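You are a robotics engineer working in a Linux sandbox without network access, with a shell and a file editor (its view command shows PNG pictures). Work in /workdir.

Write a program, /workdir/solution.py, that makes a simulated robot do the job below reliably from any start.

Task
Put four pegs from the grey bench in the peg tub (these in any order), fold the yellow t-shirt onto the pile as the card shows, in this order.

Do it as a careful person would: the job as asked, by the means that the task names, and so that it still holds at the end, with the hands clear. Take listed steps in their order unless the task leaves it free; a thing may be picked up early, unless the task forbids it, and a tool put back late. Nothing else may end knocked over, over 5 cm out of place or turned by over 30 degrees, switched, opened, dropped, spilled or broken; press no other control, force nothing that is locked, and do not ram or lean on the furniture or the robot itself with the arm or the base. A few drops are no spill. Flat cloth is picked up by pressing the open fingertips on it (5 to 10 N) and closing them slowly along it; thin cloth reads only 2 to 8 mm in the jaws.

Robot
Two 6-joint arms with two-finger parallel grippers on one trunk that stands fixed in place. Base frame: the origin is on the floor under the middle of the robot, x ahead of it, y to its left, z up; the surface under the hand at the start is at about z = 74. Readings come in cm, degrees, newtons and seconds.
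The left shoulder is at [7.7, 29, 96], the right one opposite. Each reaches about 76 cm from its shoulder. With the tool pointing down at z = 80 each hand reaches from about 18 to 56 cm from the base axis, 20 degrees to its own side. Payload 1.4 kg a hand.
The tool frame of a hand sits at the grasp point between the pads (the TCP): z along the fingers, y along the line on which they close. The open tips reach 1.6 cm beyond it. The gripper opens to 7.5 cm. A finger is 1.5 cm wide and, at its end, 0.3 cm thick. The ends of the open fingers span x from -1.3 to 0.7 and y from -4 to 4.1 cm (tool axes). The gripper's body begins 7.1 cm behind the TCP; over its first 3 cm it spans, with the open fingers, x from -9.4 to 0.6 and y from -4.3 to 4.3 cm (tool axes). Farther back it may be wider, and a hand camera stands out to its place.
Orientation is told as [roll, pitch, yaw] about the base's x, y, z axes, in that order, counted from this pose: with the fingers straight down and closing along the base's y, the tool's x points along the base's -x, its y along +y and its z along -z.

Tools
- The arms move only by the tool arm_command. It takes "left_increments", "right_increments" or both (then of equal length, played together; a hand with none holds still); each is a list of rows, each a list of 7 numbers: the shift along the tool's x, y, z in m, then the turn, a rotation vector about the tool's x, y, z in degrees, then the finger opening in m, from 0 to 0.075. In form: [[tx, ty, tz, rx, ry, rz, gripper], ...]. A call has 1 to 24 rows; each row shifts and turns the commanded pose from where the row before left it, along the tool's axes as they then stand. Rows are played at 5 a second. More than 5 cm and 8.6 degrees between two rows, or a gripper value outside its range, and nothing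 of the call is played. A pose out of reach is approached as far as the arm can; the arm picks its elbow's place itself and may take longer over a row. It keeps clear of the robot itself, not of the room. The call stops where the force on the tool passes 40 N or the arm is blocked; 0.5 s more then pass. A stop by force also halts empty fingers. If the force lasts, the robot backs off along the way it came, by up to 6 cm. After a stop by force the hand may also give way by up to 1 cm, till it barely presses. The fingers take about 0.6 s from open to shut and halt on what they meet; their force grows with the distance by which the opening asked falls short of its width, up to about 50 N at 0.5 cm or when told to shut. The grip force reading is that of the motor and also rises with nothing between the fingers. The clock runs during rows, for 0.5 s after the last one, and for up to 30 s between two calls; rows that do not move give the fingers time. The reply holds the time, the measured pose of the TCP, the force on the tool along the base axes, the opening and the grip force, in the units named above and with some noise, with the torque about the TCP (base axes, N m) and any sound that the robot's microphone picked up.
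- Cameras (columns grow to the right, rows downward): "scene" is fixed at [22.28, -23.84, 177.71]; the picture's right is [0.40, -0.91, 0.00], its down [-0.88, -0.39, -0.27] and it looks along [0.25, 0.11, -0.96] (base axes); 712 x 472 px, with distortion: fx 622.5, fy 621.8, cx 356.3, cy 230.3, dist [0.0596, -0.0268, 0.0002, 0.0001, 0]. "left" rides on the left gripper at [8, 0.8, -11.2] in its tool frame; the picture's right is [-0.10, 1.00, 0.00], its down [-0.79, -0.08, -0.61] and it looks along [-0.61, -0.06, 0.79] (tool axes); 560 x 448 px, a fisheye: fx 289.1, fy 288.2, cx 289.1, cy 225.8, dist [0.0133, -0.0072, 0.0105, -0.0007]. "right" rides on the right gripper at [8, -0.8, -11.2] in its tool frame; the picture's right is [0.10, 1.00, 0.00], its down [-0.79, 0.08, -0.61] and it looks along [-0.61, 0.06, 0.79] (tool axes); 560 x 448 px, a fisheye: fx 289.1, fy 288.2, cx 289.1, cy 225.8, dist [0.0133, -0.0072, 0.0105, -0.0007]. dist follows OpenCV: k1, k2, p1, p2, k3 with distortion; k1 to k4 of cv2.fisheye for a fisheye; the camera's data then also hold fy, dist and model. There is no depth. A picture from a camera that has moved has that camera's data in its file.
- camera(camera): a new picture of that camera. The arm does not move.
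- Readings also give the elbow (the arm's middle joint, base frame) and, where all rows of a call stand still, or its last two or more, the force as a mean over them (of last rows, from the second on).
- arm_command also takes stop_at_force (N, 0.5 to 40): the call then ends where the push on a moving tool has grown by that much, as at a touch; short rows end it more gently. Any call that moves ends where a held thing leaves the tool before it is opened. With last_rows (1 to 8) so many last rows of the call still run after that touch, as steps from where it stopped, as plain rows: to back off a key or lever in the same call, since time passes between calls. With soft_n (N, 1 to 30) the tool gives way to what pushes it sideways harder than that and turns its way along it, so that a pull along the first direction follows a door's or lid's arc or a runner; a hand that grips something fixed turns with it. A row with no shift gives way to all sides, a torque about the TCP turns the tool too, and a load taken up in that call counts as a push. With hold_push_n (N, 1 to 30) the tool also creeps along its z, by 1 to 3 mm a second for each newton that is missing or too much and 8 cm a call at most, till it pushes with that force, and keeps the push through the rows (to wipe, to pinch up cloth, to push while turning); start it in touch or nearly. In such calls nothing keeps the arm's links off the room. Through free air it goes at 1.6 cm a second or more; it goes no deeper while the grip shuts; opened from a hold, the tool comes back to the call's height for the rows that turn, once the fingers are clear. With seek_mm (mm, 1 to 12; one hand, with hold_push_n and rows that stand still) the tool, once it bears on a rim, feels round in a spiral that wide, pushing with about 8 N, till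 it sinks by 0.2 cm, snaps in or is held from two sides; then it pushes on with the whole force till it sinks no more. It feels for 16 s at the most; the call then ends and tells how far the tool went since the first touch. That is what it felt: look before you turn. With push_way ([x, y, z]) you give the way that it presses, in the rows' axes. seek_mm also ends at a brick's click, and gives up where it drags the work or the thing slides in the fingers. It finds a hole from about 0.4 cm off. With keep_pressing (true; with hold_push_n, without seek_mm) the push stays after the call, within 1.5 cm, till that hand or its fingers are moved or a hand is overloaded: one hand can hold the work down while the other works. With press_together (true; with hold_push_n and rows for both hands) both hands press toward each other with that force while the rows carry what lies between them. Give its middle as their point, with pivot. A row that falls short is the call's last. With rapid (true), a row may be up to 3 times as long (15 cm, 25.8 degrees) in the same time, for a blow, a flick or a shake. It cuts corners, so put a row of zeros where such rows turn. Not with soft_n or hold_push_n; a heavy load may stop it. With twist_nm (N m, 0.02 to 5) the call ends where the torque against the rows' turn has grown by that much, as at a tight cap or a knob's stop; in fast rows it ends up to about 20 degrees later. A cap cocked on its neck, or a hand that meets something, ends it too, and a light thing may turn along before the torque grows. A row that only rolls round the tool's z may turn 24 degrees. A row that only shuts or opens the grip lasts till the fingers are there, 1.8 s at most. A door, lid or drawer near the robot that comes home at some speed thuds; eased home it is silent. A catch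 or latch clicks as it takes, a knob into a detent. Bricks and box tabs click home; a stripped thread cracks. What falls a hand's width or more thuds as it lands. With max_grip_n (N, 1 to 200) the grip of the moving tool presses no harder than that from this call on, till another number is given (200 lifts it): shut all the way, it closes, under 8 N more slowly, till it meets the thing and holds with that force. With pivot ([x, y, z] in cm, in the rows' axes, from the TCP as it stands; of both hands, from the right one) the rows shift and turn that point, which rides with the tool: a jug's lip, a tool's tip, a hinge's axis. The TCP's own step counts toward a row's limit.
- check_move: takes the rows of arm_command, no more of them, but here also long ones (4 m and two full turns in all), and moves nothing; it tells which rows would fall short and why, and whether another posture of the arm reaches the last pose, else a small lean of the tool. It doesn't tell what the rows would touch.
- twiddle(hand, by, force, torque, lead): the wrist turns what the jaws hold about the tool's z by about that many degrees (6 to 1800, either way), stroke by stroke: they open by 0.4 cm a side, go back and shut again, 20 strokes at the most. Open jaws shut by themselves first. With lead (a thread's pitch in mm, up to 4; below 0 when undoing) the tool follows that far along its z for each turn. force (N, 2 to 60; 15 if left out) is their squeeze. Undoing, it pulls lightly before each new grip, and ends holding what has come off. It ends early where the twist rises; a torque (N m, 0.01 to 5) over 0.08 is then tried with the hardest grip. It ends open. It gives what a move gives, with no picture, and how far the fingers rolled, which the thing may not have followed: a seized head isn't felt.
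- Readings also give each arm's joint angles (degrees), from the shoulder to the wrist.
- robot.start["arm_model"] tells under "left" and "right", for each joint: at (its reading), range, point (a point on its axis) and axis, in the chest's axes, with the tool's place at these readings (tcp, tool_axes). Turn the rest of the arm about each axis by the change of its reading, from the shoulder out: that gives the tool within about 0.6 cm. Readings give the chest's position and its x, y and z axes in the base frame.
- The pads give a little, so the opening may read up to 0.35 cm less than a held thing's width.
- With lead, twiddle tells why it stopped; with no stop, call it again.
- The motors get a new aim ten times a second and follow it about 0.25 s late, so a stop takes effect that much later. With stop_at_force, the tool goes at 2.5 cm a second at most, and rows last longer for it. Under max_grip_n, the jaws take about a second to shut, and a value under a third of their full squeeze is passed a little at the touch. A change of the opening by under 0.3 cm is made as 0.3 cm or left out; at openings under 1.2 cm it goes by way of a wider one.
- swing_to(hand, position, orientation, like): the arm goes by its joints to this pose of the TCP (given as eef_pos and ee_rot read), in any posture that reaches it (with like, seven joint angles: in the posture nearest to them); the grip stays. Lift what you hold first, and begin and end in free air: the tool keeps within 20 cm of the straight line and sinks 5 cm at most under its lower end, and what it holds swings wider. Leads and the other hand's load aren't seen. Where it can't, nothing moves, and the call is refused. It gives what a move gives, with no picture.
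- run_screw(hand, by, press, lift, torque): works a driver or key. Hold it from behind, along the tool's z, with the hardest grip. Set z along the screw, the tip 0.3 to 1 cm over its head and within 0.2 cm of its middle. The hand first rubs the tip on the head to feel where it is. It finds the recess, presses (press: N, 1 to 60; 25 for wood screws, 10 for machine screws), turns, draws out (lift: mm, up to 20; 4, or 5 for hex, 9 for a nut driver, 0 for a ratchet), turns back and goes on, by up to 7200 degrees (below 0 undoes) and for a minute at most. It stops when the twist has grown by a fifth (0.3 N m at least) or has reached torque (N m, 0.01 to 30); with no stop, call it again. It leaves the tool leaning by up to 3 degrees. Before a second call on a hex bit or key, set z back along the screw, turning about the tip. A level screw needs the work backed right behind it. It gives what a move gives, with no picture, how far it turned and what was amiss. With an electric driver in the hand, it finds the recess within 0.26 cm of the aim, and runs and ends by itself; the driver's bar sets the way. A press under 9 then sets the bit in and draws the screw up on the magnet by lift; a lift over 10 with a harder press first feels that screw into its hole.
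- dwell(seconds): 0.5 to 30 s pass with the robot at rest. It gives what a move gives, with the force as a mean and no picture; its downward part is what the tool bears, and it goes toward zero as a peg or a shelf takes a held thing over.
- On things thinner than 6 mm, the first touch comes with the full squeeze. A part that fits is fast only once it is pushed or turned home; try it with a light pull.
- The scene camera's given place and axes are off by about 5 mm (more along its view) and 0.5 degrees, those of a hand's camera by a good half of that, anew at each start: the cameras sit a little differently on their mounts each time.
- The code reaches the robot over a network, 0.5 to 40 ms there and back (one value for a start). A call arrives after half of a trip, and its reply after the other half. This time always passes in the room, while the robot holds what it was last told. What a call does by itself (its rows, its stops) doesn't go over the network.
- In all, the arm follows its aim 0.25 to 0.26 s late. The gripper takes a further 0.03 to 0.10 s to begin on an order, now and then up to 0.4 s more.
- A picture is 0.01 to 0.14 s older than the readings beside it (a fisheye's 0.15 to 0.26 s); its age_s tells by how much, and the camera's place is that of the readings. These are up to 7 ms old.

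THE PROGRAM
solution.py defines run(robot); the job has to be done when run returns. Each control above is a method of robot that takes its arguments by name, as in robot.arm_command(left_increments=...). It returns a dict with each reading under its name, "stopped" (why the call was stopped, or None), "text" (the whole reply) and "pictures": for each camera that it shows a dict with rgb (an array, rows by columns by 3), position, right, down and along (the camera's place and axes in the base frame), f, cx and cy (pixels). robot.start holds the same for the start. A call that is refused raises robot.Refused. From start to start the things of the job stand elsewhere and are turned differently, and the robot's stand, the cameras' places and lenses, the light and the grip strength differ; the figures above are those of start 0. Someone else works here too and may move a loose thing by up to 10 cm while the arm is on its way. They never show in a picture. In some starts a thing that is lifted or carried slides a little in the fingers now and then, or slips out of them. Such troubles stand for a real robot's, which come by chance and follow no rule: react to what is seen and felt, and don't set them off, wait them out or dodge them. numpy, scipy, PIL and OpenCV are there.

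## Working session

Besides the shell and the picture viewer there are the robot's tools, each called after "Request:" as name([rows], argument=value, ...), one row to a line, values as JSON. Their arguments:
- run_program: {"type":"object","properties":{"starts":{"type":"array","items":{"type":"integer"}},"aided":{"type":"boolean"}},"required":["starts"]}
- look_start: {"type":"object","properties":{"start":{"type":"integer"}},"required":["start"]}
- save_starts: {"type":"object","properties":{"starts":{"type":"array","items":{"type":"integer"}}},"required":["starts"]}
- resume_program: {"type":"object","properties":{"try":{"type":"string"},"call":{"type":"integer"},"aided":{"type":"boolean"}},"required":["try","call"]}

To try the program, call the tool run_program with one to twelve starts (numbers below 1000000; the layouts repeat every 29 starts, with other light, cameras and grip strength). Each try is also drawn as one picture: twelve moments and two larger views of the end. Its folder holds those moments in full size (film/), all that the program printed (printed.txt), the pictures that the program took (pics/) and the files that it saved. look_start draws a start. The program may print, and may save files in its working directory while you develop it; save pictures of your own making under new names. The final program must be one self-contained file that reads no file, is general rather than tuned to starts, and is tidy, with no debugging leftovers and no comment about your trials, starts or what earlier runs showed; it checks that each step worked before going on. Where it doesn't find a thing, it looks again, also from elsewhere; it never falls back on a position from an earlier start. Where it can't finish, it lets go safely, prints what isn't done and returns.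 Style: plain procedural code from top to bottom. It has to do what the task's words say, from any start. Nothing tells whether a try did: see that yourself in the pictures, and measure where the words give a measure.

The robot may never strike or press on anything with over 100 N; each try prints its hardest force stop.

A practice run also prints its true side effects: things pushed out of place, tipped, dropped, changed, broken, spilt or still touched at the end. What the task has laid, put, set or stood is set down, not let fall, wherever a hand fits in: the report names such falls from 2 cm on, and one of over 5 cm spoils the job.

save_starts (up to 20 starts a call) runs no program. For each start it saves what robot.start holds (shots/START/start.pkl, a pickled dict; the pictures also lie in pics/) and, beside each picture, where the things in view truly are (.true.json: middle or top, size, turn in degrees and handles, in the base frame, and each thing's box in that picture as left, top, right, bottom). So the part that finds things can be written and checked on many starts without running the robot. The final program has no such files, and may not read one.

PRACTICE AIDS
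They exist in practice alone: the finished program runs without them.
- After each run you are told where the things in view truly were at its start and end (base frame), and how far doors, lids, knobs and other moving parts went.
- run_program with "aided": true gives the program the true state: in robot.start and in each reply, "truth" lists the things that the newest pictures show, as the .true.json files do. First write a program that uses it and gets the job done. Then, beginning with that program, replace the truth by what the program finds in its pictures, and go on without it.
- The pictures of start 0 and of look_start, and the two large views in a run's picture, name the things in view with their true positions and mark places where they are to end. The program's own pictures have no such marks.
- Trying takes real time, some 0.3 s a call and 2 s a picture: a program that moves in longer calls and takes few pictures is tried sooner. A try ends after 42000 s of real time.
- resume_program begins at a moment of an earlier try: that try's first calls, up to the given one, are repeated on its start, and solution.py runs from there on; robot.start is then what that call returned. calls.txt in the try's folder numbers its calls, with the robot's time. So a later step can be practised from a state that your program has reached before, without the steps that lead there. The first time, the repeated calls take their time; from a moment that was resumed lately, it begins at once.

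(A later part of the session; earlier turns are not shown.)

```bash
cd /workdir; cat src/f_fold.py src/g_pile.py
```

```text
# ---------------------------------------------------------------- folding

def edges(hem, collar, stations):
    """How far the shirt reaches to either side of its middle line, at these distances from its hem."""
    across = np.arange(-30, 30, CELL)
    inside = state["shirt"][cell(placed(np.stack(choices(stations, across), 1), hem, collar))].reshape(len(across), -1)
    return np.stack([across[inside.argmax(0)], across[::-1][inside[::-1].argmax(0)]]) * inside.any(0)


def ends(hem, collar, places):
    """Where the shirt begins and ends along its length, at these distances from its middle line."""
    return 20 - edges(hem + 20 * unit(collar), collar + 90, places)[::-1]


def reach_of(hem, collar, side, stations):
    return side * edges(hem, collar, stations)[int(side > 0)]


def widest(hem, collar, side, stations):
    """How far the shirt reaches out on this side within these distances from its hem, and at which distance."""
    reaches = ndimage.uniform_filter1d(reach_of(hem, collar, side, stations), 3)
    return reaches.max(), stations[reaches > reaches.max() - 0.7].mean()


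def middle_line(hem, collar, halves):
    """The middle of the hem and the heading of the collar, measured from the sides that are {side: this far out}."""
    stations = np.arange(8, 24.0 if min(halves.values()) > 12 else 34.0)
    for _ in range(2):
        middles = np.mean([side * (reach_of(hem, collar, side, stations) - half) for side, half in halves.items()], 0)
        slope, offset = np.polyfit(stations, middles, 1)
        hem, collar = hem + offset * unit(collar + 90), collar + np.degrees(np.arctan(slope))
    return hem + np.median(ends(hem, collar, np.arange(-5, 6.0))[0]) * unit(collar), collar


def arc(shift, height, landing):
    """Distances and heights along an arc that ends this far above the bench."""
    shares = np.linspace(0, 1, 13)[1:]
    return shift * (1 - np.cos(np.pi * shares)) / 2, height * np.sin(np.pi * shares) ** 1.3 + landing * shares


def plan_flap(hand, spot, way, shift, tilt):
    """Cost, pinch and postures that take an edge at a spot over in an arc, the tool tilting back toward the fold."""
    costs, plans = (values[:150] for values in pinch_options(hand, spot, way + 90, 1, 180))
    along, height = arc(shift, 0.36 * shift, 0.5)
    tilts = turned(at(unit(way + 90), 0) * np.linspace(0, tilt, len(along) + 1)[1:, None])
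    axes = tilts @ pose_of(hand, plans[:, 1])[1][:, None]
    tips = spot + along[:, None] * unit(way)
    ways = tilted(hand, at(tips - 1.6 * axes[..., :2, 2], BENCH + height + tip_drop(axes, 0.3)), axes)
    forced = np.degrees(np.arccos((pose_of(hand, ways)[1][..., 2] * axes[..., 2]).sum(-1).clip(-1, 1))).max(1)
    costs = np.where(headroom(hand, ways).min(1) > -0.5, costs + forced, np.inf)
    best = np.argsort(costs)[:1]
    return costs[best].min(initial=np.inf), plans[best], ways[best]


def fold_edge(hem, collar, side, stations, line, slant, tilt):
    """Take the shirt's side, where it is widest within these distances from the hem, over a fold at this line."""
    for again in range(3):
        outer, station = widest(hem, collar, side, stations)
        if outer < line + 2.8:
            return
        spot = placed(vec((station, side * (outer - 1.1))), hem, collar)[0]
        shift = 2 * (max(outer, BREADTH / 2 + 2 * (tilt > 0) - 2 * again) - line) - 3.8
        options = {(hand, less): plan_flap(hand, spot, collar - (90 - slant) * side, shift, tilt - less)
                   for hand in HANDS for less in {0, tilt / 2, tilt}}
        hand, less = min(options, key=lambda option: options[option][0] + option[1])
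        cost, plans, ways = options[hand, less]
        log("flap", hand, side, station, outer, line, shift, tilt - less, cost)  #dev
        if np.isinf(cost):
            raise Trouble("a fold is out of reach")
        plans = {hand: plans[0]}
        park(OTHER[hand])
        found = approach(plans, PINCH)[hand]
        pinch(plans)
        move({hand: shifted(hand, ways[0], found)}, step=3, rest=1)
        back = -pose_of(hand, aim_joints(hand))[1][:, 2]
        move({hand: [shifted(hand, aim_joints(hand), UP * (tilt - less) / 60)]}, opening=2.5, rest=1)
        move({hand: [shifted(hand, aim_joints(hand), 4 * back)]}, step=2)
        rise([hand], 5)
        see_shirt()
        log("edges", edges(hem, collar, np.arange(2, 40, 6.0)))  #dev
    raise Trouble("a side would not stay folded")


def fold_sides(hem, collar):
    """Fold each side in, at the hem so far that the chest will hide it, then by the sleeve; give the middle line."""
    corner, sleeve = np.arange(2, 3.1, 0.5), np.arange(25, 37.0)
    fold_edge(hem, collar, 1, corner, AT_HEM, 0, 0)
    hem, collar = middle_line(hem, collar, {-1: BREADTH / 2})
    fold_edge(hem, collar, 1, sleeve, AT_SLEEVE, 12, 45)
    hem, collar = middle_line(hem, collar, {-1: BREADTH / 2})
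    fold_edge(hem, collar, -1, corner, AT_HEM, 0, 0)
    first = np.median(reach_of(hem, collar, 1, sleeve))
    log("first", first)  #dev
    fold_edge(hem, collar, -1, sleeve, AT_SLEEVE + np.clip(AT_SLEEVE - first, -0.7, 0.5), 12, 45)
    return middle_line(hem, collar, {1: AT_SLEEVE, -1: AT_SLEEVE})


def plan_hem_fold(spots, collar, shift, draw):
    """Pinches at these spots, and the postures that lift them to draw the shirt back, then roll them over."""
    along = arc(shift, 0, 0)[0]
    height = np.interp(along, (0, 2.5, 8, shift - 7, shift - 2.5, shift), (0, 4, 6.5, 7, 5, 1.5))
    along = short_of(draw, along)
    path = at(along[:, None] * unit(collar), np.maximum(height, 2.2 * draw * (1 - along / 24)))
    plans = plan_pinches(dict(zip(HANDS, spots)), dict(zip(HANDS, (collar + 135, collar - 135))), fussy=1)
    yaws = plans and {hand: level_yaw(hand, plans[hand][1]) + spin for hand, spin in zip(HANDS, (-70, 70))}
    landings = plans and plan_pinches(dict(zip(HANDS, spots + path[-1, :2])), yaws, 1.5, 360)
    log("hem fold", spots, shift, draw, bool(plans), bool(landings))  #dev
    shares = np.linspace(0, 1, len(path) + 1)[1:, None]
    for splay in (0, 6, 12, 18, 24) if landings else ():
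        ways = {}
        for hand, side in zip(HANDS, (-1, 1)):
            both = np.array([plans[hand][1], landings[hand][1]])
            first, last = pose_of(hand, both)[0]
            points = first + path + (last - first - at(path[-1, :2], 0)) * shares + PRESS * UP
            apart = turned(at(-side * unit(collar), 0) * splay * np.sin(np.pi * shares).clip(0, 0.6) / 0.6)
            ways[hand] = tilted(hand, points, apart @ pose_of(hand, between(both, shares[:, 0]))[1])
        if gap(ways).min() > 2.2:
            return plans, ways


def fold_hem(hem, collar):
    """Fold the hem up to the collar by its corners, first drawing the shirt back where it lies too near the robot."""
    sides = edges(hem, collar, np.arange(1.5, 4)).mean(1)
    sides = sides.mean() + max(np.ptp(sides) / 2 - 1.2, 5.5) * vec(-1, 1)
    corners = placed(np.stack([ends(hem, collar, sides)[0].clip(-1.5, 2) + 1.4, sides], 1), hem, collar)
    too_near = 24.5 - (corners + HEM_SHIFT * unit(collar))[:, 0].min()
    draw = np.clip(max(too_near, LENGTH - 4 - brink_from(hem, collar)), 0, 9)
    for inset, more in itertools.product(range(5), (0, 2)):
        planned = plan_hem_fold(corners + inset * unit(collar), collar, HEM_SHIFT - 2 * inset, draw + more)
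        if planned:
            break
    else:
        raise Trouble("the hem fold is out of reach")
    plans, ways = planned
    found = approach(plans, PINCH)
    pinch(plans)
    move({hand: shifted(hand, ways[hand], found[hand]) for hand in HANDS}, step=3, rest=1)
    release(HANDS)
    state["shirt"] = norm(GRID - hem - (32 - draw) * unit(collar)) < 5


def find_fold(place, collar):
    """The middle of the fold of a shirt that is folded in half about here, and the heading from it."""
    across = np.arange(-6, 6.5, 0.5)
    for _ in range(2):
        place = place + np.median(edges(place, collar, np.arange(3, 12.0)).mean(0)) * unit(collar + 90)
        slope, offset = np.polyfit(across, ends(place, collar, across)[0], 1)
        place, collar = place + offset * unit(collar), collar - np.degrees(np.arctan(slope))
    return place, collar


def lies_neat():
    """Whether the shirt is square and of the size on the card, with nothing sticking out.

    What hangs over the bench's edge is not seen, and is missing from its length.
    """
    middle, angle, *sides = box_of(opened(state["shirt"], 2.5))
    spots = abs((GRID[state["shirt"]] - middle) @ unit(angle + vec(0, 90)).T)
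    out = (spots - vec(*sides) / 2).max()
    log("neat", vec(*sides), out, 100 * len(spots) * CELL ** 2 / np.prod(sides))  #dev
    sides[0] += 1.0 * (state["shirt"] & ~state["bench"]).any()
    return abs(sides - FOLDED).max() < 2.4 and out < 1.5 and len(spots) * CELL ** 2 > 0.8 * np.prod(sides)


def fold_shirt():
    """Spread the shirt and fold it to the size of those on the pile, anew if need be; give its fold and heading."""
    for attempt in range(FOLD_TRIES):
        hem, collar = spread_shirt()
        checkpoint("flat")  #dev
        try:
            hem, collar = fold_sides(hem, collar)
            checkpoint("sides")  #dev
            fold_hem(hem, collar)
            see_shirt(BENCH + 1.2)
            fold, collar = find_fold(hem + ends(hem, collar, np.zeros(1))[0] * unit(collar), collar)
            log("packet", fold, collar, edges(fold, collar, np.arange(1, 24, 3.0)), ends(fold, collar, np.arange(-8, 9, 4.0)))  #dev
            checkpoint("hem")  #dev
            if lies_neat() or attempt == FOLD_TRIES - 1:
                return fold, collar
        except Trouble as trouble:
            log("trouble", trouble)  #dev
            let_go()
    raise Trouble("the shirt could not be folded")


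# ---------------------------------------------------------------- the pile

def plan_turn(fold, collar, surface, pile):
    """Postures for both hands: over the shirt's fold, on it, up to a pile's far edge, and down onto that pile."""
    middle, angle, length = pile[:2], pile[2], pile[3]
    inward, height = np.array([[-1.6, 23], [-1.6, 16.5], [4.4, 11.5], [10.4, 7], [16.4, 2.6], [length - 1.6, 1.2]]).T
    lay = at(middle + (length / 2 - inward[:, None]) * unit(angle), state["pile_top"] + height)
    back, height = np.array([[1.1, 4], [1.1, 0.3 - PRESS], [2, 6], [4, 13], [6, 20], [7, lay[0, 2] - surface]]).T
    lift = at(fold + back[:, None] * unit(collar), surface + height)
    path = np.concatenate([lift, np.linspace(lift[-1], lay[0], 5)[1:], lay[1:]])
    ahead = angle + wrap(collar - angle, 180)
    spin, tilt = (np.interp(np.arange(len(path)), (5, 9, 13), values)[:, None]
                  for values in (vec(0, 1, 1) * (angle - ahead), (0, 0.55, 1)))
    flip, lean, last_tilt = choices((90, -90), np.arange(0, 41, 5), (45, 35, 25))
    ways, costs = {}, {}
    for hand, side in zip(HANDS, (1, -1)):
        axes = tool(ahead + flip, lean, ahead - 90 * side)[:, None]
        axes = turned(UP * spin) @ turned(at(unit(ahead - 90), 0) * tilt * last_tilt[:, None, None]) @ axes
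        tips = path[:, :2] + 6.5 * side * unit(ahead + 90 + spin[:, 0])
        tcp = at(tips - 1.6 * axes[..., :2, 2], path[:, 2] + tip_drop(axes, 0))
        ways[hand] = np.concatenate([solve(hand, tcp[:, :2], axes[:, :2]), tilted(hand, tcp[:, 2:], axes[:, 2:])], 1)
        able = headroom(hand, ways[hand]).min(1) > -0.5
        ways[hand], costs[hand] = ways[hand][able], (lean ** 2 + 20 * (45 - last_tilt))[able]
        if not able.any():
            return None
    cost = costs["left"][:, None] + costs["right"]
    for pair in zip(*np.unravel_index(np.argsort(cost, None), cost.shape)):
        best = {hand: ways[hand][k] for hand, k in zip(HANDS, pair)}
        if gap(best).min() > 2.8:
            return [{hand: best[hand][part] for hand in HANDS} for part in (slice(2), slice(2, 10), slice(10, None))]


def easy_angle(place):
    """The heading, near to the one it had, in which the pile is easiest to push home from this place."""
    home = state["pile_home"]
    most = np.clip(0.6 * norm(home[:2] - place), 10, 20)
    return home[2] + np.clip(wrap(heading(home[:2] - place) - home[2], 90), -most, most)


def can_turn(fold, collar, spare):
    """Whether both hands can lay the shirt on the pile where it stands, and could if it stood this much off."""
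    offs = ((0, 0, 0), (0.6, -0.8, -1.5), (0.6, -0.8, 1.5), (-1, 0, 0))
    return all(plan_turn(fold, collar, BENCH, state["pile"] + spare * vec(*off, 0, 0)) for off in offs)


def plan_dock(fold, collar):
    """The nearest place and heading for the pile at which both hands can lay the shirt on it, with some to spare."""
    pile = state["pile"]
    middle, angle = sampled(np.arange(-40, 41, 5.0), 40000)
    rim = np.stack(choices((-0.5, 0, 0.5), (-0.5, 0, 0.5)), 1) * pile[3:]
    shares = np.linspace(0.2, 1, 5)[:, None]
    way = cell(placed(rim, pile[:2] + (middle - pile[:2]) * shares[..., None], pile[2] + (angle - pile[2]) * shares))
    room = -depth(state["shirt"] | (state["card"] > 0) | (norm(GRID - state["tub"]) < TUB_RADIUS))[way].max((0, 2))
    hang = placed(vec((pile[3] / 2 + 2, 6.5), (pile[3] / 2 + 6, 10), (pile[3] / 2 + 6, -10)), middle, angle)
    cost = norm(middle - pile[:2]) + 0.6 * abs(angle - easy_angle(middle)) + 3 * short_of(room, 4) + 99 * (room < 1)
    cost += 3 * short_of(depth(state["bench"])[way][-1], 3).max(1) + 3 * short_of(middle[:, 0], 43 + 0.15 * abs(angle))
    cost += 0.5 * state["card"][cell(hang)].max(1) + 5 * short_of(-norm(hang[:, 0] - BASE["left"][:2]), -73)
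    try:
        for _ in range(200):
            best = cost.argmin()
            state["pile"] = np.r_[middle[best], angle[best], pile[3:]]
            map_things()
            if can_turn(fold, collar, 2):
                log("dock", middle[best], angle[best], cost[best])  #dev
                return middle[best], angle[best]
            cost[(norm(middle - middle[best]) < 3) & (abs(angle - angle[best]) < 12)] = np.inf
    finally:
        state["pile"] = pile
        map_things()
    raise Trouble("there is no place where both hands reach the pile")


def plan_slide_of_pile(hand, spots, yaws, leans, height):
    """Cost and postures that take the open, level fingertips through these spots with the best of these yaws."""
    axes = tool(yaws[..., None], leans[:, None])
    ways = solve(hand, at(spots[:, None] - 1.6 * axes[..., :2, 2], height + tip_drop(axes, WIDE)), axes)
    cost = abs(leans[:, None]) + short_of(ways[..., 2], 35) + 0.05 * abs(ways[..., 5])
    cost[headroom(hand, ways) < -0.5] = np.inf
    best = cost.min(2).mean(1).argmin()
    return cost[best].min(1).mean(), ways[best, np.arange(len(spots)), cost[best].argmin(1)]


def easiest_slide(*task):
    options = {hand: plan_slide_of_pile(hand, *task) for hand in HANDS}
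    hand = min(HANDS, key=lambda hand: options[hand][0])
    return options[hand][0], hand, options[hand][1]


def fetch_pile(fold, collar):
    """Press on the pile and draw it over the bench, till both hands can lay the shirt on it."""
    goal = None
    for _ in range(10):
        middle, angle = state["pile"][:2], state["pile"][2]
        if can_turn(fold, collar, 0.3):
            return
        if goal is None or norm(goal[0] - middle) < 1.5:
            goal = plan_dock(fold, collar)
        shift = unit(heading(goal[0] - middle)) * min(norm(goal[0] - middle) + 1.8, 16)
        shares = np.linspace(0, 1, 5)
        yaw, sign = choices(np.arange(-180, 180, 10), (1, -1))
        yaws = yaw[:, None] + np.clip(1.2 * wrap(goal[1] - angle), -20, 20) * shares
        for nearer in (0, 2, 4):
            spots = middle - nearer * unit(bearing(nearest_hand(middle), middle)) + shift * shares[:, None]
            cost, hand, way = easiest_slide(spots, yaws, sign[:, None] * np.arange(0, 54, 3.0), state["pile_top"] - DRAG_PRESS)
            if np.isfinite(cost):
                break
        else:
            raise Trouble("the pile is out of reach")
        park(OTHER[hand])
        travel({hand: shifted(hand, way[0], 5 * UP)}, opening=WIDE)
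        press({hand: way[0]}, DRAG_PRESS)
        move({hand: shifted(hand, way[1:], aim_point(hand) - pose_of(hand, way[0])[0])}, step=2, rest=1)
        log("dragged", hand, middle, shift, lag(hand))  #dev
        rise([hand], 6)
        state["pile"] = seek(nearest_hand(middle + shift), find_pile, middle + shift, "the pile")
        tell("slid")  #dev
        map_things()
    raise Trouble("the pile could not be drawn within reach")


def see_stack():
    """Middle, heading, length and breadth of the shirt that lies on the pile."""
    state["shirt"] = norm(GRID - state["pile"][:2]) < 5
    see_shirt(state["pile_top"] + 1.5)
    middle, angle, *sides = box_of(opened(state["shirt"], 2))
    off = wrap(angle - state["pile"][2], 90)
    tell("stack")  #dev
    return np.r_[middle, state["pile"][2] + off, sides[::-1] if abs(wrap(angle - state["pile"][2], 180)) > 45 else sides]


def put_on_pile(fold, collar):
    """Hang the shirt from the corners of its fold and lay it on the pile, which turns it over; again if it lies off."""
    surface, target = BENCH, state["pile"].copy()
    for _ in range(3):
        planned = plan_turn(fold, collar, surface, target)
        if not planned:
            break
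        plans, over, down = planned
        approach(plans, 4, surface + 1.2)
        pinch(plans, 4)
        move(over, step=3, rest=3)
        state["robot"].camera(camera="scene")  #dev
        move(down, step=2.2, rest=1)
        log("laid", *[lag(h) for h in HANDS], *[width(h) for h in HANDS])  #dev
        grip(HANDS, 2.2, rest=1)
        move({hand: [shifted(hand, aim_joints(hand), at(-4 * unit(target[2]), 2.5))] for hand in HANDS}, step=2)
        rise(HANDS, 6)
        off = see_stack() - state["pile"]
        log("off", off, lies_neat())  #dev
        if norm(off[:2]) < 1.2 and abs(off[2]) < 5:
            return off
        target[:3] -= 0.8 * np.clip(off[:3], (-3, -3, -8), (3, 3, 8))
        surface, collar = state["pile_top"], state["pile"][2] + off[2]
        fold, collar = find_fold(state["pile"][:2] + off[:2] - 11 * unit(collar), collar)
    if surface == BENCH:
        raise Trouble("the folded shirt cannot be brought to the pile")
    return off


def plan_push(shift, sideways):
    """Cost, hand, postures and heading of the push that takes the pile farthest along this shift, and what it does.

    The part of the shift across the pile counts so many times more.
    """
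    middle, angle = state["pile"][:2], state["pile"][2]
    shares, leans = np.linspace(0, 1, 5), np.stack([np.linspace(-22, -43, 8), np.linspace(46, 60, 8)])
    options = []
    for normal, half in zip(angle + np.arange(0, 360, 90), state["pile"][[3, 4, 3, 4]] / 2):
        slant = np.clip(wrap(heading(shift) - normal), -28, 28)
        way_on = unit(normal + slant)
        for far in (min(shift @ way_on, 14), min(shift @ way_on / 2, 7)):
            spins = np.clip(wrap(easy_angle(middle) - angle), -1.3 * far, 1.3 * far) * shares
            spots = middle + far * shares[:, None] * way_on
            spots -= half / np.cos(np.radians(slant)) * unit(normal + slant + spins)
            spots, yaws = np.vstack([spots[0] - 4 * unit(normal), spots]), normal + np.r_[0, spins]
            if far > 1.2:
                cost, hand, way = easiest_slide(spots, np.stack([yaws + 180, yaws]), leans, BENCH)
                left_over = shift - far * way_on
                cost = cost / 10 + norm(left_over) + sideways * abs(left_over @ unit(angle + 90))
                options.append((cost, hand, way, normal + spins[-1], np.r_[far * way_on, spins[-1], 0, 0]))
    return min(options, key=lambda option: option[0], default=[np.inf] * 5)


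def push_pile_home(off):
    """Push the pile by the edge of its lowest shirt back to where it stood; the shirt on it lies this much off.

    It goes sideways first, nearer to the robot, and outward last, as it cannot be reached from behind out there.
    """
    home = state["pile_home"]
    nearer = np.clip(0.45 * (norm(home[:2] - BASE[nearest_hand(home[:2])][:2]) - 42), 0, 9)
    state["heap"] = 8
    for attempt in range(14):
        shift, angle = home[:2] - state["pile"][:2], state["pile"][2]
        if norm(shift) < 2.5 + 0.1 * attempt:
            return
        map_things(clothes=0)
        plans = [plan_push(shift - nearer * unit(angle), 3)] if abs(shift @ unit(angle + 90)) > 3 else []
        plans.append(plan_push(shift - 0.15 * nearer * unit(heading(shift)), 0))
        map_things()
        cost, hand, way, normal, step = next((plan for plan in plans if np.isfinite(plan[0])), plans[0])
        if np.isinf(cost):
            break
        park(OTHER[hand])
        travel({hand: shifted(hand, way[0], 8 * UP)}, opening=WIDE)
        move({hand: way[:1]}, step=2.5, rest=1)
        move({hand: shifted(hand, way[1:], -UP * min(lag(hand)[2], 0))}, step=2, rest=1)
        log("pushed", hand, way[0], normal, step, lag(hand))  #dev
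        move({hand: [shifted(hand, aim_joints(hand), at(-3.5 * unit(normal), 1))]}, step=2)
        rise([hand], 8)
        state["pile"] = state["pile"] + step
        state["pile"][:3] = (see_stack() - off)[:3]
        log("pile now", state["pile"])  #dev
        map_things()
    if norm(state["pile"][:2] - home[:2]) > 4:
        raise Trouble("the pile is not back in its place")


# ---------------------------------------------------------------- the job

def run(robot):
    robot = Counted(robot)  #dev
    wake(robot)
    steps = ["put the pegs in the tub", "fold the shirt", "lay the shirt on the pile", "put the pile and the tub back"]
    try:
        views = get_to_know()
        state.update(home=state["tub"], pile_home=state["pile"].copy())
        checkpoint("known")  #dev
        stow_pegs(views)
        steps.pop(0)
        state["spread"] = hem, collar = plan_spread()
        clear_tub_from(work_area(hem, collar))
        state["heap"] = 0
        map_things()
        checkpoint("pegs")  #dev
        fold, collar = fold_shirt()
        steps.pop(0)
        fetch_pile(fold, collar)
        checkpoint("docked")  #dev
        off = put_on_pile(fold, collar)
        checkpoint("pile")  #dev
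        steps.pop(0)
        push_pile_home(off)
        put_tub_back()
        steps.pop(0)
        for hand in HANDS:
            park(hand)
    except (Trouble, robot.Refused) as trouble:
        log(traceback.format_exc())  #dev
        let_go()
        print(f"Stopped, as {trouble}. Not done: {'; '.join(steps)}.")
    except Exception:  #dev
        log(traceback.format_exc())  #dev
    pickle.dump(state.get("views"), open("views.pkl", "wb"))  #dev
```

```bash
cd /workdir; ls; ls dev; ls -d tries/* 2>/dev/null | tail -20
```

```text
dev
pics
runs
shots
solution.py
src
start0
tmp
an10.py
an10b.py
big.py
c5.py
cal1.py
cal2.py
cal3.py
cal4.py
card.py
cl.py
close.py
dry.py
e1.py
e2.py
e3.py
e4.py
ed.py
fake.py
fin.py
g1.py
g2.py
g3.py
g4.py
g5.py
hm.py
hooks.py
hooks2.py
k1.py
lay.py
lib.py
lib2.py
m34.py
m35.py
maps.py
mk.sh
mos.py
off.py
pick.py
pk.py
pw.py
r1.py
r2.py
r3.py
r4.py
r5.py
r6.py
r7.py
s0.py
s1.py
sheet.py
sheet2.py
stk.py
t1.py
t10.py
t11.py
t12.py
t13.py
t14.py
t15.py
t16.py
t17.py
t18.py
t19.py
t2.py
t20.py
t21.py
t3.py
t4.py
t5.py
t6.py
t7.py
t8.py
t9.py
tk.py
tops.py
tr.py
u1.py
u10.py
u2.py
u3.py
u4.py
u5.py
u6.py
u7.py
u8.py
u9.py
util.py
v1.py
w1.py
x1.py
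x2.py
x3.py
x4.py
x5.py
y1.py
y2.py
y3.py
y4.py
z1.py
```

```bash
cd /workdir; cat dev/cl.py dev/stk.py dev/off.py dev/tops.py dev/fin.py
```

```text
"""compact cloth log: cl.py run starts"""
import sys,re
for st in sys.argv[2:]:
    t=open(f'/workdir/runs/{sys.argv[1]}_start{st}/log.txt').read().split('checkpoint pegs')[-1]; out=f'== {st}'
    for l in t.split('\n'):
        m=re.match(r'(\d+):\d+/(\d+) (.*)',l)
        if not m:
            if 'Error' in l or 'Trouble:' in l: out+=' '+l[-70:]
            continue
        s=m[3]
        if s.startswith('seen'): out+=f'\n{s.split()[1]}@{m[1]}/{m[2]} a{s.split()[3]}'
        elif not re.match('press|span|creep|STOP|lay two 40 |hem 0|Traceback|pile|carry',s): out+=' | '+re.sub(r'(\.\d)\d+',r'\1',s)[:75]
    print(out)
"""stk.py run starts: the stack in the green shirt's frame, from the truth"""
from off import *
np.set_printoptions(precision=1,suppress=True,linewidth=220)
run=sys.argv[1]
for st in sys.argv[2:]:
    d=f'runs/{run}_start{st}'; L=open(d+'/log.txt').read().split('\n'); n=0; print('==',st); first=True
    for l in L:
        m=re.match(r'\S+ seen (\d+)',l)
        if m: n=int(m[1])
        if re.match(r'\S+ (laid|pushed|dragged|dock|off|pile now|STOP)',l) and (n and 'STOP' not in l or not first): print('   ',re.sub(r'(\.\d)\d+',r'\1',l)[:170])
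        m=re.match(r'\S+ (stack|slid) (.*)',l)
        if m and "'gree'" in l and "'blue'" in l:
            first=False
            T=eval('['+m[2].replace(') (','),(')+']'); g=T[0]; b=T[1]; a=g[2]+90; F=np.stack([unit(a),unit(a+90)],1); loc=lambda p:(np.array(p)[...,:2]-g[1][:2])@F
            s=f'  {m[1]} g{g[1][:2]} {a:.0f} blue{loc(b[1])} {b[2]-g[2]:.0f}'
            if m[1]=='stack':
                im,mask,t,call=pickle.loads(zlib.decompress(open(f'{d}/top{n:02d}.pkl','rb').read()))
                s+=f" c{loc(t['centre'])} N{loc(t['neck'])}z{t['neck'][2]} top{t['top_z']} "+' '.join(str(p) for p in loc(t['corners']))
            print(s)
"""offline access to src/*"""
import sys,glob,pickle,time,types; sys.path.insert(0,'/workdir/dev')
import util
for f in sorted(glob.glob('/workdir/src/*.py')): exec(compile(open(f).read(),f,'exec'))
QUIET=[0]
def log(*a):
    if not QUIET[0]: print(*[np.round(x, 1).tolist() if isinstance(x, (np.ndarray, np.floating, float)) else x for x in a])
def boot(st): wake(types.SimpleNamespace(start=pickle.load(open(f'/workdir/shots/{st%29}/start.pkl','rb'))))
def views10(st):
    import an10
    boot(st); V,pegs=an10.load(st); out=[]
    for h,tag,cam,rj,aj,oj in V:
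        if tag=='quick': continue
        place,frame=state['mount'][h]; axes=frame_of(cam)@frame.T
        out.append(dict(cam,hand=h,tag=tag,motors=solve(h,cam['position']-axes@place,axes,limited=False),hidden=SHUT_FINGERS,other=oj))
    return out,pegs
def show(colours): return np.clip(np.exp(colours)*130,0,255).astype(np.uint8)
def px(xy):
    r,c=cell(np.asarray(xy,float)[...,:2]); return np.stack([c,r],-1).astype(np.int32)
def save(ims,n,name='s',scale=1):
    im=util.grid(ims,n)
    if scale!=1: im=cv2.resize(im,None,fx=scale,fy=scale,interpolation=cv2.INTER_AREA)
    cv2.imwrite(f'/workdir/tmp/{name}.png',im[...,::-1])
import zlib,os,re
def load_run(run,st):
    """views of a run with pictures, state offsets set from log"""
    d=f'/workdir/runs/{run}_start{st}'; boot(st)
    V=pickle.load(open(d+'/views.pkl','rb')); F=sorted((f for f in glob.glob(d+'/pics/*.png') if not os.path.basename(f).startswith('000')),key=lambda f:int(os.path.basename(f).split('_')[0]))
    assert len(V)==len(F),(len(V),len(F))
    import json
    for h in HANDS:
        p=json.load(open(d+f'/pics/000_{h}.json')); p={k:np.array(v) if isinstance(v,list) else v for k,v in p.items()}
    F=[f for v,f in zip(V,F) if v]; V=[v for v in V if v]
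    for v,f in zip(V,F): v['rgb']=cv2.imread(f)[...,::-1].copy(); v['call']=int(os.path.basename(f).split('_')[0])-1
    m=re.search(r'(\d+):.*calibrated \d+ \S+ (\[.*?\]) (\[.*?\])',open(d+'/log.txt').read())
    if m:
        x=np.array(eval(m[2])).reshape(2,9)
        for h,e in zip(HANDS,x): state['offsets'][h],state['skew'][h]=e[:6],e[6:]
        state['pile_top']=eval(m[3])[2]; state['cal_call']=int(m[1])
    for h in HANDS:
        S=[v for v in V[:14] if v['hand']==h]
        if S: learn_tint(S)
    return V
def load_ck(run,st,name='known'):
    boot(st); saved=pickle.loads(zlib.decompress(open(f'/workdir/runs/{run}_start{st}/ck_{name}.pkl','rb').read()))
    state.update({k: v for k, v in saved.items() if k not in ('aim', 'opening', 'kept', 'truth')}); state['card']=state['card'].astype(float); map_things()
"""tops.py run starts... : contact sheet of kept top views"""
from off import *
run=sys.argv[1]; rows=[]; N=int(os.environ.get('N',10)); S=float(os.environ.get('S',.5)); F=int(os.environ.get('F',0))
for st in sys.argv[2:]:
    ims=[]
    for f in sorted(glob.glob(f'runs/{run}_start{st}/top*.pkl'))[F:F+N]:
        im,m,t,call=pickle.loads(zlib.decompress(open(f,'rb').read())); im=im.copy()
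        im[abs(depth(m))<.2]=(0,255,255)
        if t.get('own_corners'):
            for c,p in zip('ABbaN',t['own_corners']+[t['neck']]): cv2.putText(im,c,tuple((px(p)+(-7,7)).tolist()),0,.75,(255,0,0),2)
        im=im[80:350,150:450].copy(); cv2.putText(im,f'{st}/{f[-6:-4]}:{call}',(2,22),0,.8,(255,255,255),2); ims.append(cv2.resize(im,None,fx=S,fy=S,interpolation=cv2.INTER_AREA))
    rows+=ims+[np.zeros((int(round(270*S)),int(300*S),3),np.uint8)]*(N-len(ims))
save(rows,N)
"""fin.py run starts: packet and stack top views, enlarged"""
from off import *
run=sys.argv[1]; ims=[]; H=64; Z=3
for st in sys.argv[2:]:
    L=open(f'runs/{run}_start{st}/log.txt').read().split('\n'); n=0; want=[]
    for l in L:
        m=re.match(r'\S+ seen (\d+)',l)
        if m: n=int(m[1])
        if re.match(r'\S+ checkpoint (sides|hem|pile)',l): want.append(n)
    want=want[-3:]+[n]
    row=[]
    for n in want:
        im,m,t,call=pickle.loads(zlib.decompress(open(f'runs/{run}_start{st}/top{n:02d}.pkl','rb').read())); r,c=np.argwhere(m).mean(0).astype(int)
        h=96 if m.sum()*CELL**2>520 else H
        im=np.pad(im,((h,h),(h,h),(0,0)))[r:r+2*h,c:c+2*h]; z=Z*H/h; im=cv2.resize(im,(2*H*Z,2*H*Z),interpolation=cv2.INTER_CUBIC)
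        if t.get('own_corners'):
            for ch,p in zip('HHSSN',t['own_corners']+[t['neck']]):
                q=((px(p)-(c-h,r-h))*z).astype(int); cv2.circle(im,tuple(q.tolist()),2,(255,0,0),-1); cv2.putText(im,ch,tuple((q+3).tolist()),0,.4,(255,0,0),1)
        cv2.putText(im,f"{st}/{n} z{t.get('top_z')}",(2,18),0,.6,(255,255,255),2); row.append(im)
    ims+=row+[np.zeros((2*H*Z,2*H*Z,3),np.uint8)]*(4-len(row))
save(ims,4)
```

```bash
cd /workdir; head -c 3500 runs/036_start174/log.txt; ls runs/036_start174/ runs/036_start174/pics | head -60
```

```text
97:122/192 calibrated 27 0.2 [1.4,-0.4,1.1,-2.9,0.4,-2.3,-0.2,-0.4,-0.1,0.6,0.2,-0.4,-3.4,0.4,0.7,-1.0,-0.2,-0.0] [59.2,-68.0,77.5]
97:122/199 pile [63.6,-69.7] 163.0 21.5 17.8
97:122/199 pile [63.4,-69.7] 162.6 21.2 17.7
97:122/200 pile [63.7,-69.8] 162.5 21.6 17.9
97:122/200 pile [63.5,-69.6] 162.1 21.3 17.8
97:122/201 pile [63.5,-70.0] 162.6 21.3 17.9
97:122/202 pile [63.2,-70.1] 163.6 20.9 18.0
97:122/203 pile [62.3,-69.6] 165.2 19.8 17.6
101:144/220 checkpoint known
101:144/240 pegs 0 [33.8,11.2] [35.8,5.2] [44.1,14.7] [40.4,-2.9]
104:151/247 peg left [34.2,11.2] -161.1 25.0 [[33.0, 10.7, 74.8]]
109:158/252 press [-0.0,-0.0,0.0,0.5,5.4]
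110:159/252 press [-0.0,0.1,0.4,0.5,21.7]
112:161/254 took 0.0 [0.0,-0.1,-0.1]
112:161/254 trouble a peg was missed
120:170/262 peg left [36.0,4.9] -178.9 22.1 [[34.8, 4.5, 74.8]]
123:174/266 took 1.5 [-0.1,0.0,0.0]
127:178/273 tub [61.4,7.8] 1.5 [[59.6, 7.1, 76.3]]
129:182/277 drop [-0.1,0.2,0.4]
134:187/282 peg left [44.7,14.7] -151.0 9.6 [[43.5, 14.0, 74.8]]
137:192/286 took 1.5 [0.1,-0.0,0.2]
141:196/292 tub [61.4,8.2] 1.5 [[59.6, 7.1, 76.3]]
143:199/296 drop [0.1,-0.0,0.4]
148:204/302 peg left [41.2,-3.2] 136.5 9.6 [[39.5, -3.7, 74.8]]
151:208/306 took 1.5 [-0.1,-0.0,0.2]
155:212/312 tub [61.3,8.0] 1.5 [[59.6, 7.1, 76.3]]
157:215/316 drop [0.1,-0.2,0.3]
182:252/356 pegs 3
208:291/399 pegs 3
231:328/444 pegs 3
257:367/487 pegs 3
281:404/527 pegs 3
307:444/564 Traceback (most recent call last):
  File "solution.py", line 2037, in run
    stow_pegs(views)
    ~~~~~~~~~^^^^^^^
  File "solution.py", line 983, in stow_pegs
    raise Trouble("not all four pegs are in the tub")
<run_path>.Trouble: not all four pegs are in the tub

runs/036_start174/:
calls.txt
ck_known.pkl
film
film.png
log.txt
pics
printed.txt
solution.py
views.pkl

runs/036_start174/pics:
000_left.json
000_left.png
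000_right.json
000_right.png
000_scene.json
000_scene.png
005_right.json
005_right.png
008_right.json
008_right.png
012_right.json
012_right.png
015_right.json
015_right.png
019_right.json
019_right.png
022_right.json
022_right.png
027_left.json
027_left.png
031_left.json
031_left.png
034_left.json
034_left.png
038_left.json
038_left.png
042_left.json
042_left.png
045_left.json
045_left.png
049_left.json
049_left.png
052_left.json
052_left.png
056_left.json
056_left.png
059_left.json
059_left.png
063_left.json
063_left.png
069_right.json
069_right.png
072_right.json
072_right.png
076_right.json
076_right.png
079_right.json
079_right.png
```

```bash
cd /workdir; grep -n "STOP\|calibr\|trouble\|lagging\|anchor" runs/036_start176/log.txt | cut -c1-260 | head -70
```

```text
1:100:124/190 calibrated 27 0.2 [4.2,2.6,-1.4,7.5,1.4,0.3,-0.5,0.1,0.0,1.6,0.8,0.3,-0.3,-0.7,2.4,-1.0,0.4,0.1] [44.0,-60.4,77.4]
57:299:451/1343 STOP stopped in row 13 (left hand): the force on the tool passed its limit at 40 N (the readings are from after the stop); the commanded pose is now the measured one [] [23.5,6.1,129.1,44.8,90.0,-2.3]
58:299:451/1343 trouble stopped in row 13 (left hand): the force on the tool passed its limit at 40 N (the readings are from after the stop); the commanded pose is now the measured one
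59:304:456/1347 anchor right False [0.0,-0.0,-0.0]
60:307:463/1352 lagging left [0.5,0.1,-2.6] [-48.3,-18.9,92.5,81.4,89.0,-2.2] [-47.1,-21.9,101.3,74.7,89.3,-1.2]
61:309:464/1353 anchor left False [0.0,-0.0,-0.0]
110:433:679/2856 STOP stopped in row 22 (left hand): the force on the tool passed its limit at 55 N (the readings are from after the stop); the commanded pose is now the measured one [] [-13.1,76.6,32.7,43.7,90.5,-13.2] [11.8,74.6,36.7,41.7,89.5,11.9]
111:433:679/2856 trouble stopped in row 22 (left hand): the force on the tool passed its limit at 55 N (the readings are from after the stop); the commanded pose is now the measured one
112:435:682/2884 STOP stopped in row 2 (left hand): the force on the tool passed its limit at 40 N (the readings are from after the stop); the commanded pose is now the measured one [] [13.2,66.6,32.8,57.4,83.8,15.4]
113:435:682/2884 trouble letting go stopped in row 2 (left hand): the force on the tool passed its limit at 40 N (the readings are from after the stop); the commanded pose is now the measured one
114:438:685/2916 anchor left False [-2.2,0.5,-3.0]
115:439:686/2921 anchor right False [0.1,-0.0,0.1]
117:441:693/2984 STOP stopped in row 8 (left hand): the force on the tool passed its limit at 40 N (the readings are from after the stop); the commanded pose is now the measured one [] [3.8,-3.4,46.2,81.3,90.0,0.0]
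118:441:693/2984 trouble letting go stopped in row 8 (left hand): the force on the tool passed its limit at 40 N (the readings are from after the stop); the commanded pose is now the measured one
119:444:695/3000 anchor left False [-0.1,0.0,-0.3]
151:541:865/3867 STOP stopped in row 22 (left hand): the force on the tool passed its limit at 55 N (the readings are from after the stop); the commanded pose is now the measured one [] [-13.7,77.8,30.3,44.9,90.5,-13.8] [12.4,75.5,34.9,42.5,89.5,12.5]
152:541:865/3867 trouble stopped in row 22 (left hand): the force on the tool passed its limit at 55 N (the readings are from after the stop); the commanded pose is now the measured one
153:543:868/3894 STOP stopped in row 2 (left hand): the force on the tool passed its limit at 40 N (the readings are from after the stop); the commanded pose is now the measured one [] [12.7,69.1,31.7,52.8,84.7,14.5]
154:543:868/3894 trouble letting go stopped in row 2 (left hand): the force on the tool passed its limit at 40 N (the readings are from after the stop); the commanded pose is now the measured one
155:546:871/3919 anchor left False [-1.9,0.6,-2.9]
156:547:872/3925 anchor right False [0.1,-0.0,0.2]
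158:549:879/3987 STOP stopped in row 10 (left hand): the force on the tool passed its limit at 40 N (the readings are from after the stop); the commanded pose is now the measured one [] [3.8,-3.4,46.2,81.3,90.0,0.0]
159:549:879/3987 trouble letting go stopped in row 10 (left hand): the force on the tool passed its limit at 40 N (the readings are from after the stop); the commanded pose is now the measured one
160:552:882/4009 anchor left False [0.0,-0.0,-0.3]
195:646:1041/4763 STOP stopped in row 22 (left hand): the force on the tool passed its limit at 52 N (the readings are from after the stop); the commanded pose is now the measured one [] [-13.2,76.8,32.3,43.9,90.5,-13.3] [11.9,74.8,36.4,41.8,89.5,12.0]
196:646:1041/4763 trouble stopped in row 22 (left hand): the force on the tool passed its limit at 52 N (the readings are from after the stop); the commanded pose is now the measured one
197:649:1043/4788 anchor left False [-1.6,0.8,-2.9]
198:650:1044/4792 anchor right False [0.0,-0.1,0.1]
203:664:1073/4903 lagging left [-1.7,1.1,-0.8] [-34.3,33.1,91.5,55.3,90.0,72.6] [-34.6,34.4,92.2,58.6,89.4,71.4]
218:685:1102/5197 anchor left False [-0.0,0.1,0.0]
254:780:1253/5684 STOP stopped in row 3 (left hand): the force on the tool passed its limit at 40 N (the readings are from after the stop); the commanded pose is now the measured one [] [-35.7,76.9,25.2,55.5,69.4,-40.5] [32.1,15.6,134.8,29.6,90.0,-30.2]
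255:780:1253/5684 trouble stopped in row 3 (left hand): the force on the tool passed its limit at 40 N (the readings are from after the stop); the commanded pose is now the measured one
256:782:1256/5686 STOP stopped in row 2 (left hand): the force on the tool passed its limit at 40 N (the readings are from after the stop); the commanded pose is now the measured one [] [-35.6,70.4,26.3,60.1,69.6,-40.7]
257:782:1256/5686 trouble letting go stopped in row 2 (left hand): the force on the tool passed its limit at 40 N (the readings are from after the stop); the commanded pose is now the measured one
258:787:1260/5689 anchor left False [0.1,-0.1,0.1]
259:788:1261/5689 anchor right False [0.0,-0.0,-0.0]
273:844:1372/6083 STOP stopped in row 20 (left hand): the force on the tool passed its limit at 67 N (the readings are from after the stop); the commanded pose is now the measured one [] [-41.5,68.8,25.5,79.3,96.4,45.4]
274:844:1372/6083 trouble stopped in row 20 (left hand): the force on the tool passed its limit at 67 N (the readings are from after the stop); the commanded pose is now the measured one
275:849:1377/6087 anchor left False [0.0,-0.1,-0.0]
```

```bash
cd /workdir; sed -n 428,445p runs/036_start176/calls.txt | cut -c1-700; cat runs/036_start176/printed.txt | head; sed -n 100,121p runs/036_start176/log.txt | cut -c1-250
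```

```text
428 669.8 s arm_command
429 670.8 s arm_command
430 671.7 s arm_command
431 672.9 s arm_command
432 673.7 s arm_command
433 678.7 s arm_command
434 679.8 s arm_command
435 681.7 s arm_command
436 682.8 s arm_command
437 683.9 s arm_command
438 685.3 s swing_to
439 686.0 s swing_to
440 690.0 s arm_command
441 692.6 s arm_command
442 693.8 s arm_command
443 694.7 s arm_command
444 695.4 s swing_to
445 696.3 s arm_command
423:658/2628 press [-0.1,0.0,0.2,0.5,4.2] [-0.1,0.1,0.3,0.6,2.2]
424:659/2639 press [-0.1,0.0,0.4,0.5,6.4] [-0.1,0.1,0.5,0.6,4.6]
425:665/2723 shut 0.5 0.2
426:668/2758 span 20.0 -0.3
427:669/2764 span 23.0 -0.2
428:670/2774 span 26.0 -0.3
429:671/2782 span 29.0 0.5
430:672/2789 span 32.0 1.1
431:673/2798 span 35.0 2.4
431:673/2798 taut 32.1 True
433:679/2856 STOP stopped in row 22 (left hand): the force on the tool passed its limit at 55 N (the readings are from after the stop); the commanded pose is now the measured one [] [-13.1,76.6,32.7,43.7,90.5,-13.2] [11.8,74.6,36.7,41.7,89.5,11.9]
433:679/2856 trouble stopped in row 22 (left hand): the force on the tool passed its limit at 55 N (the readings are from after the stop); the commanded pose is now the measured one
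435:682/2884 STOP stopped in row 2 (left hand): the force on the tool passed its limit at 40 N (the readings are from after the stop); the commanded pose is now the measured one [] [13.2,66.6,32.8,57.4,83.8,15.4]
435:682/2884 trouble letting go stopped in row 2 (left hand): the force on the tool passed its limit at 40 N (the readings are from after the stop); the commanded pose is now the measured one
438:685/2916 anchor left False [-2.2,0.5,-3.0]
439:686/2921 anchor right False [0.1,-0.0,0.1]
440:690/2960 strip left [36.0,-20.0] 90.0 52.0 -5.1
441:693/2984 STOP stopped in row 8 (left hand): the force on the tool passed its limit at 40 N (the readings are from after the stop); the commanded pose is now the measured one [] [3.8,-3.4,46.2,81.3,90.0,0.0]
441:693/2984 trouble letting go stopped in row 8 (left hand): the force on the tool passed its limit at 40 N (the readings are from after the stop); the commanded pose is now the measured one
444:695/3000 anchor left False [-0.1,0.0,-0.3]
445:696/3006 strip left [36.0,-20.0] 90.0 52.0 -5.1
464:732/3131 seen 9 area 480 0.4 79.8
```

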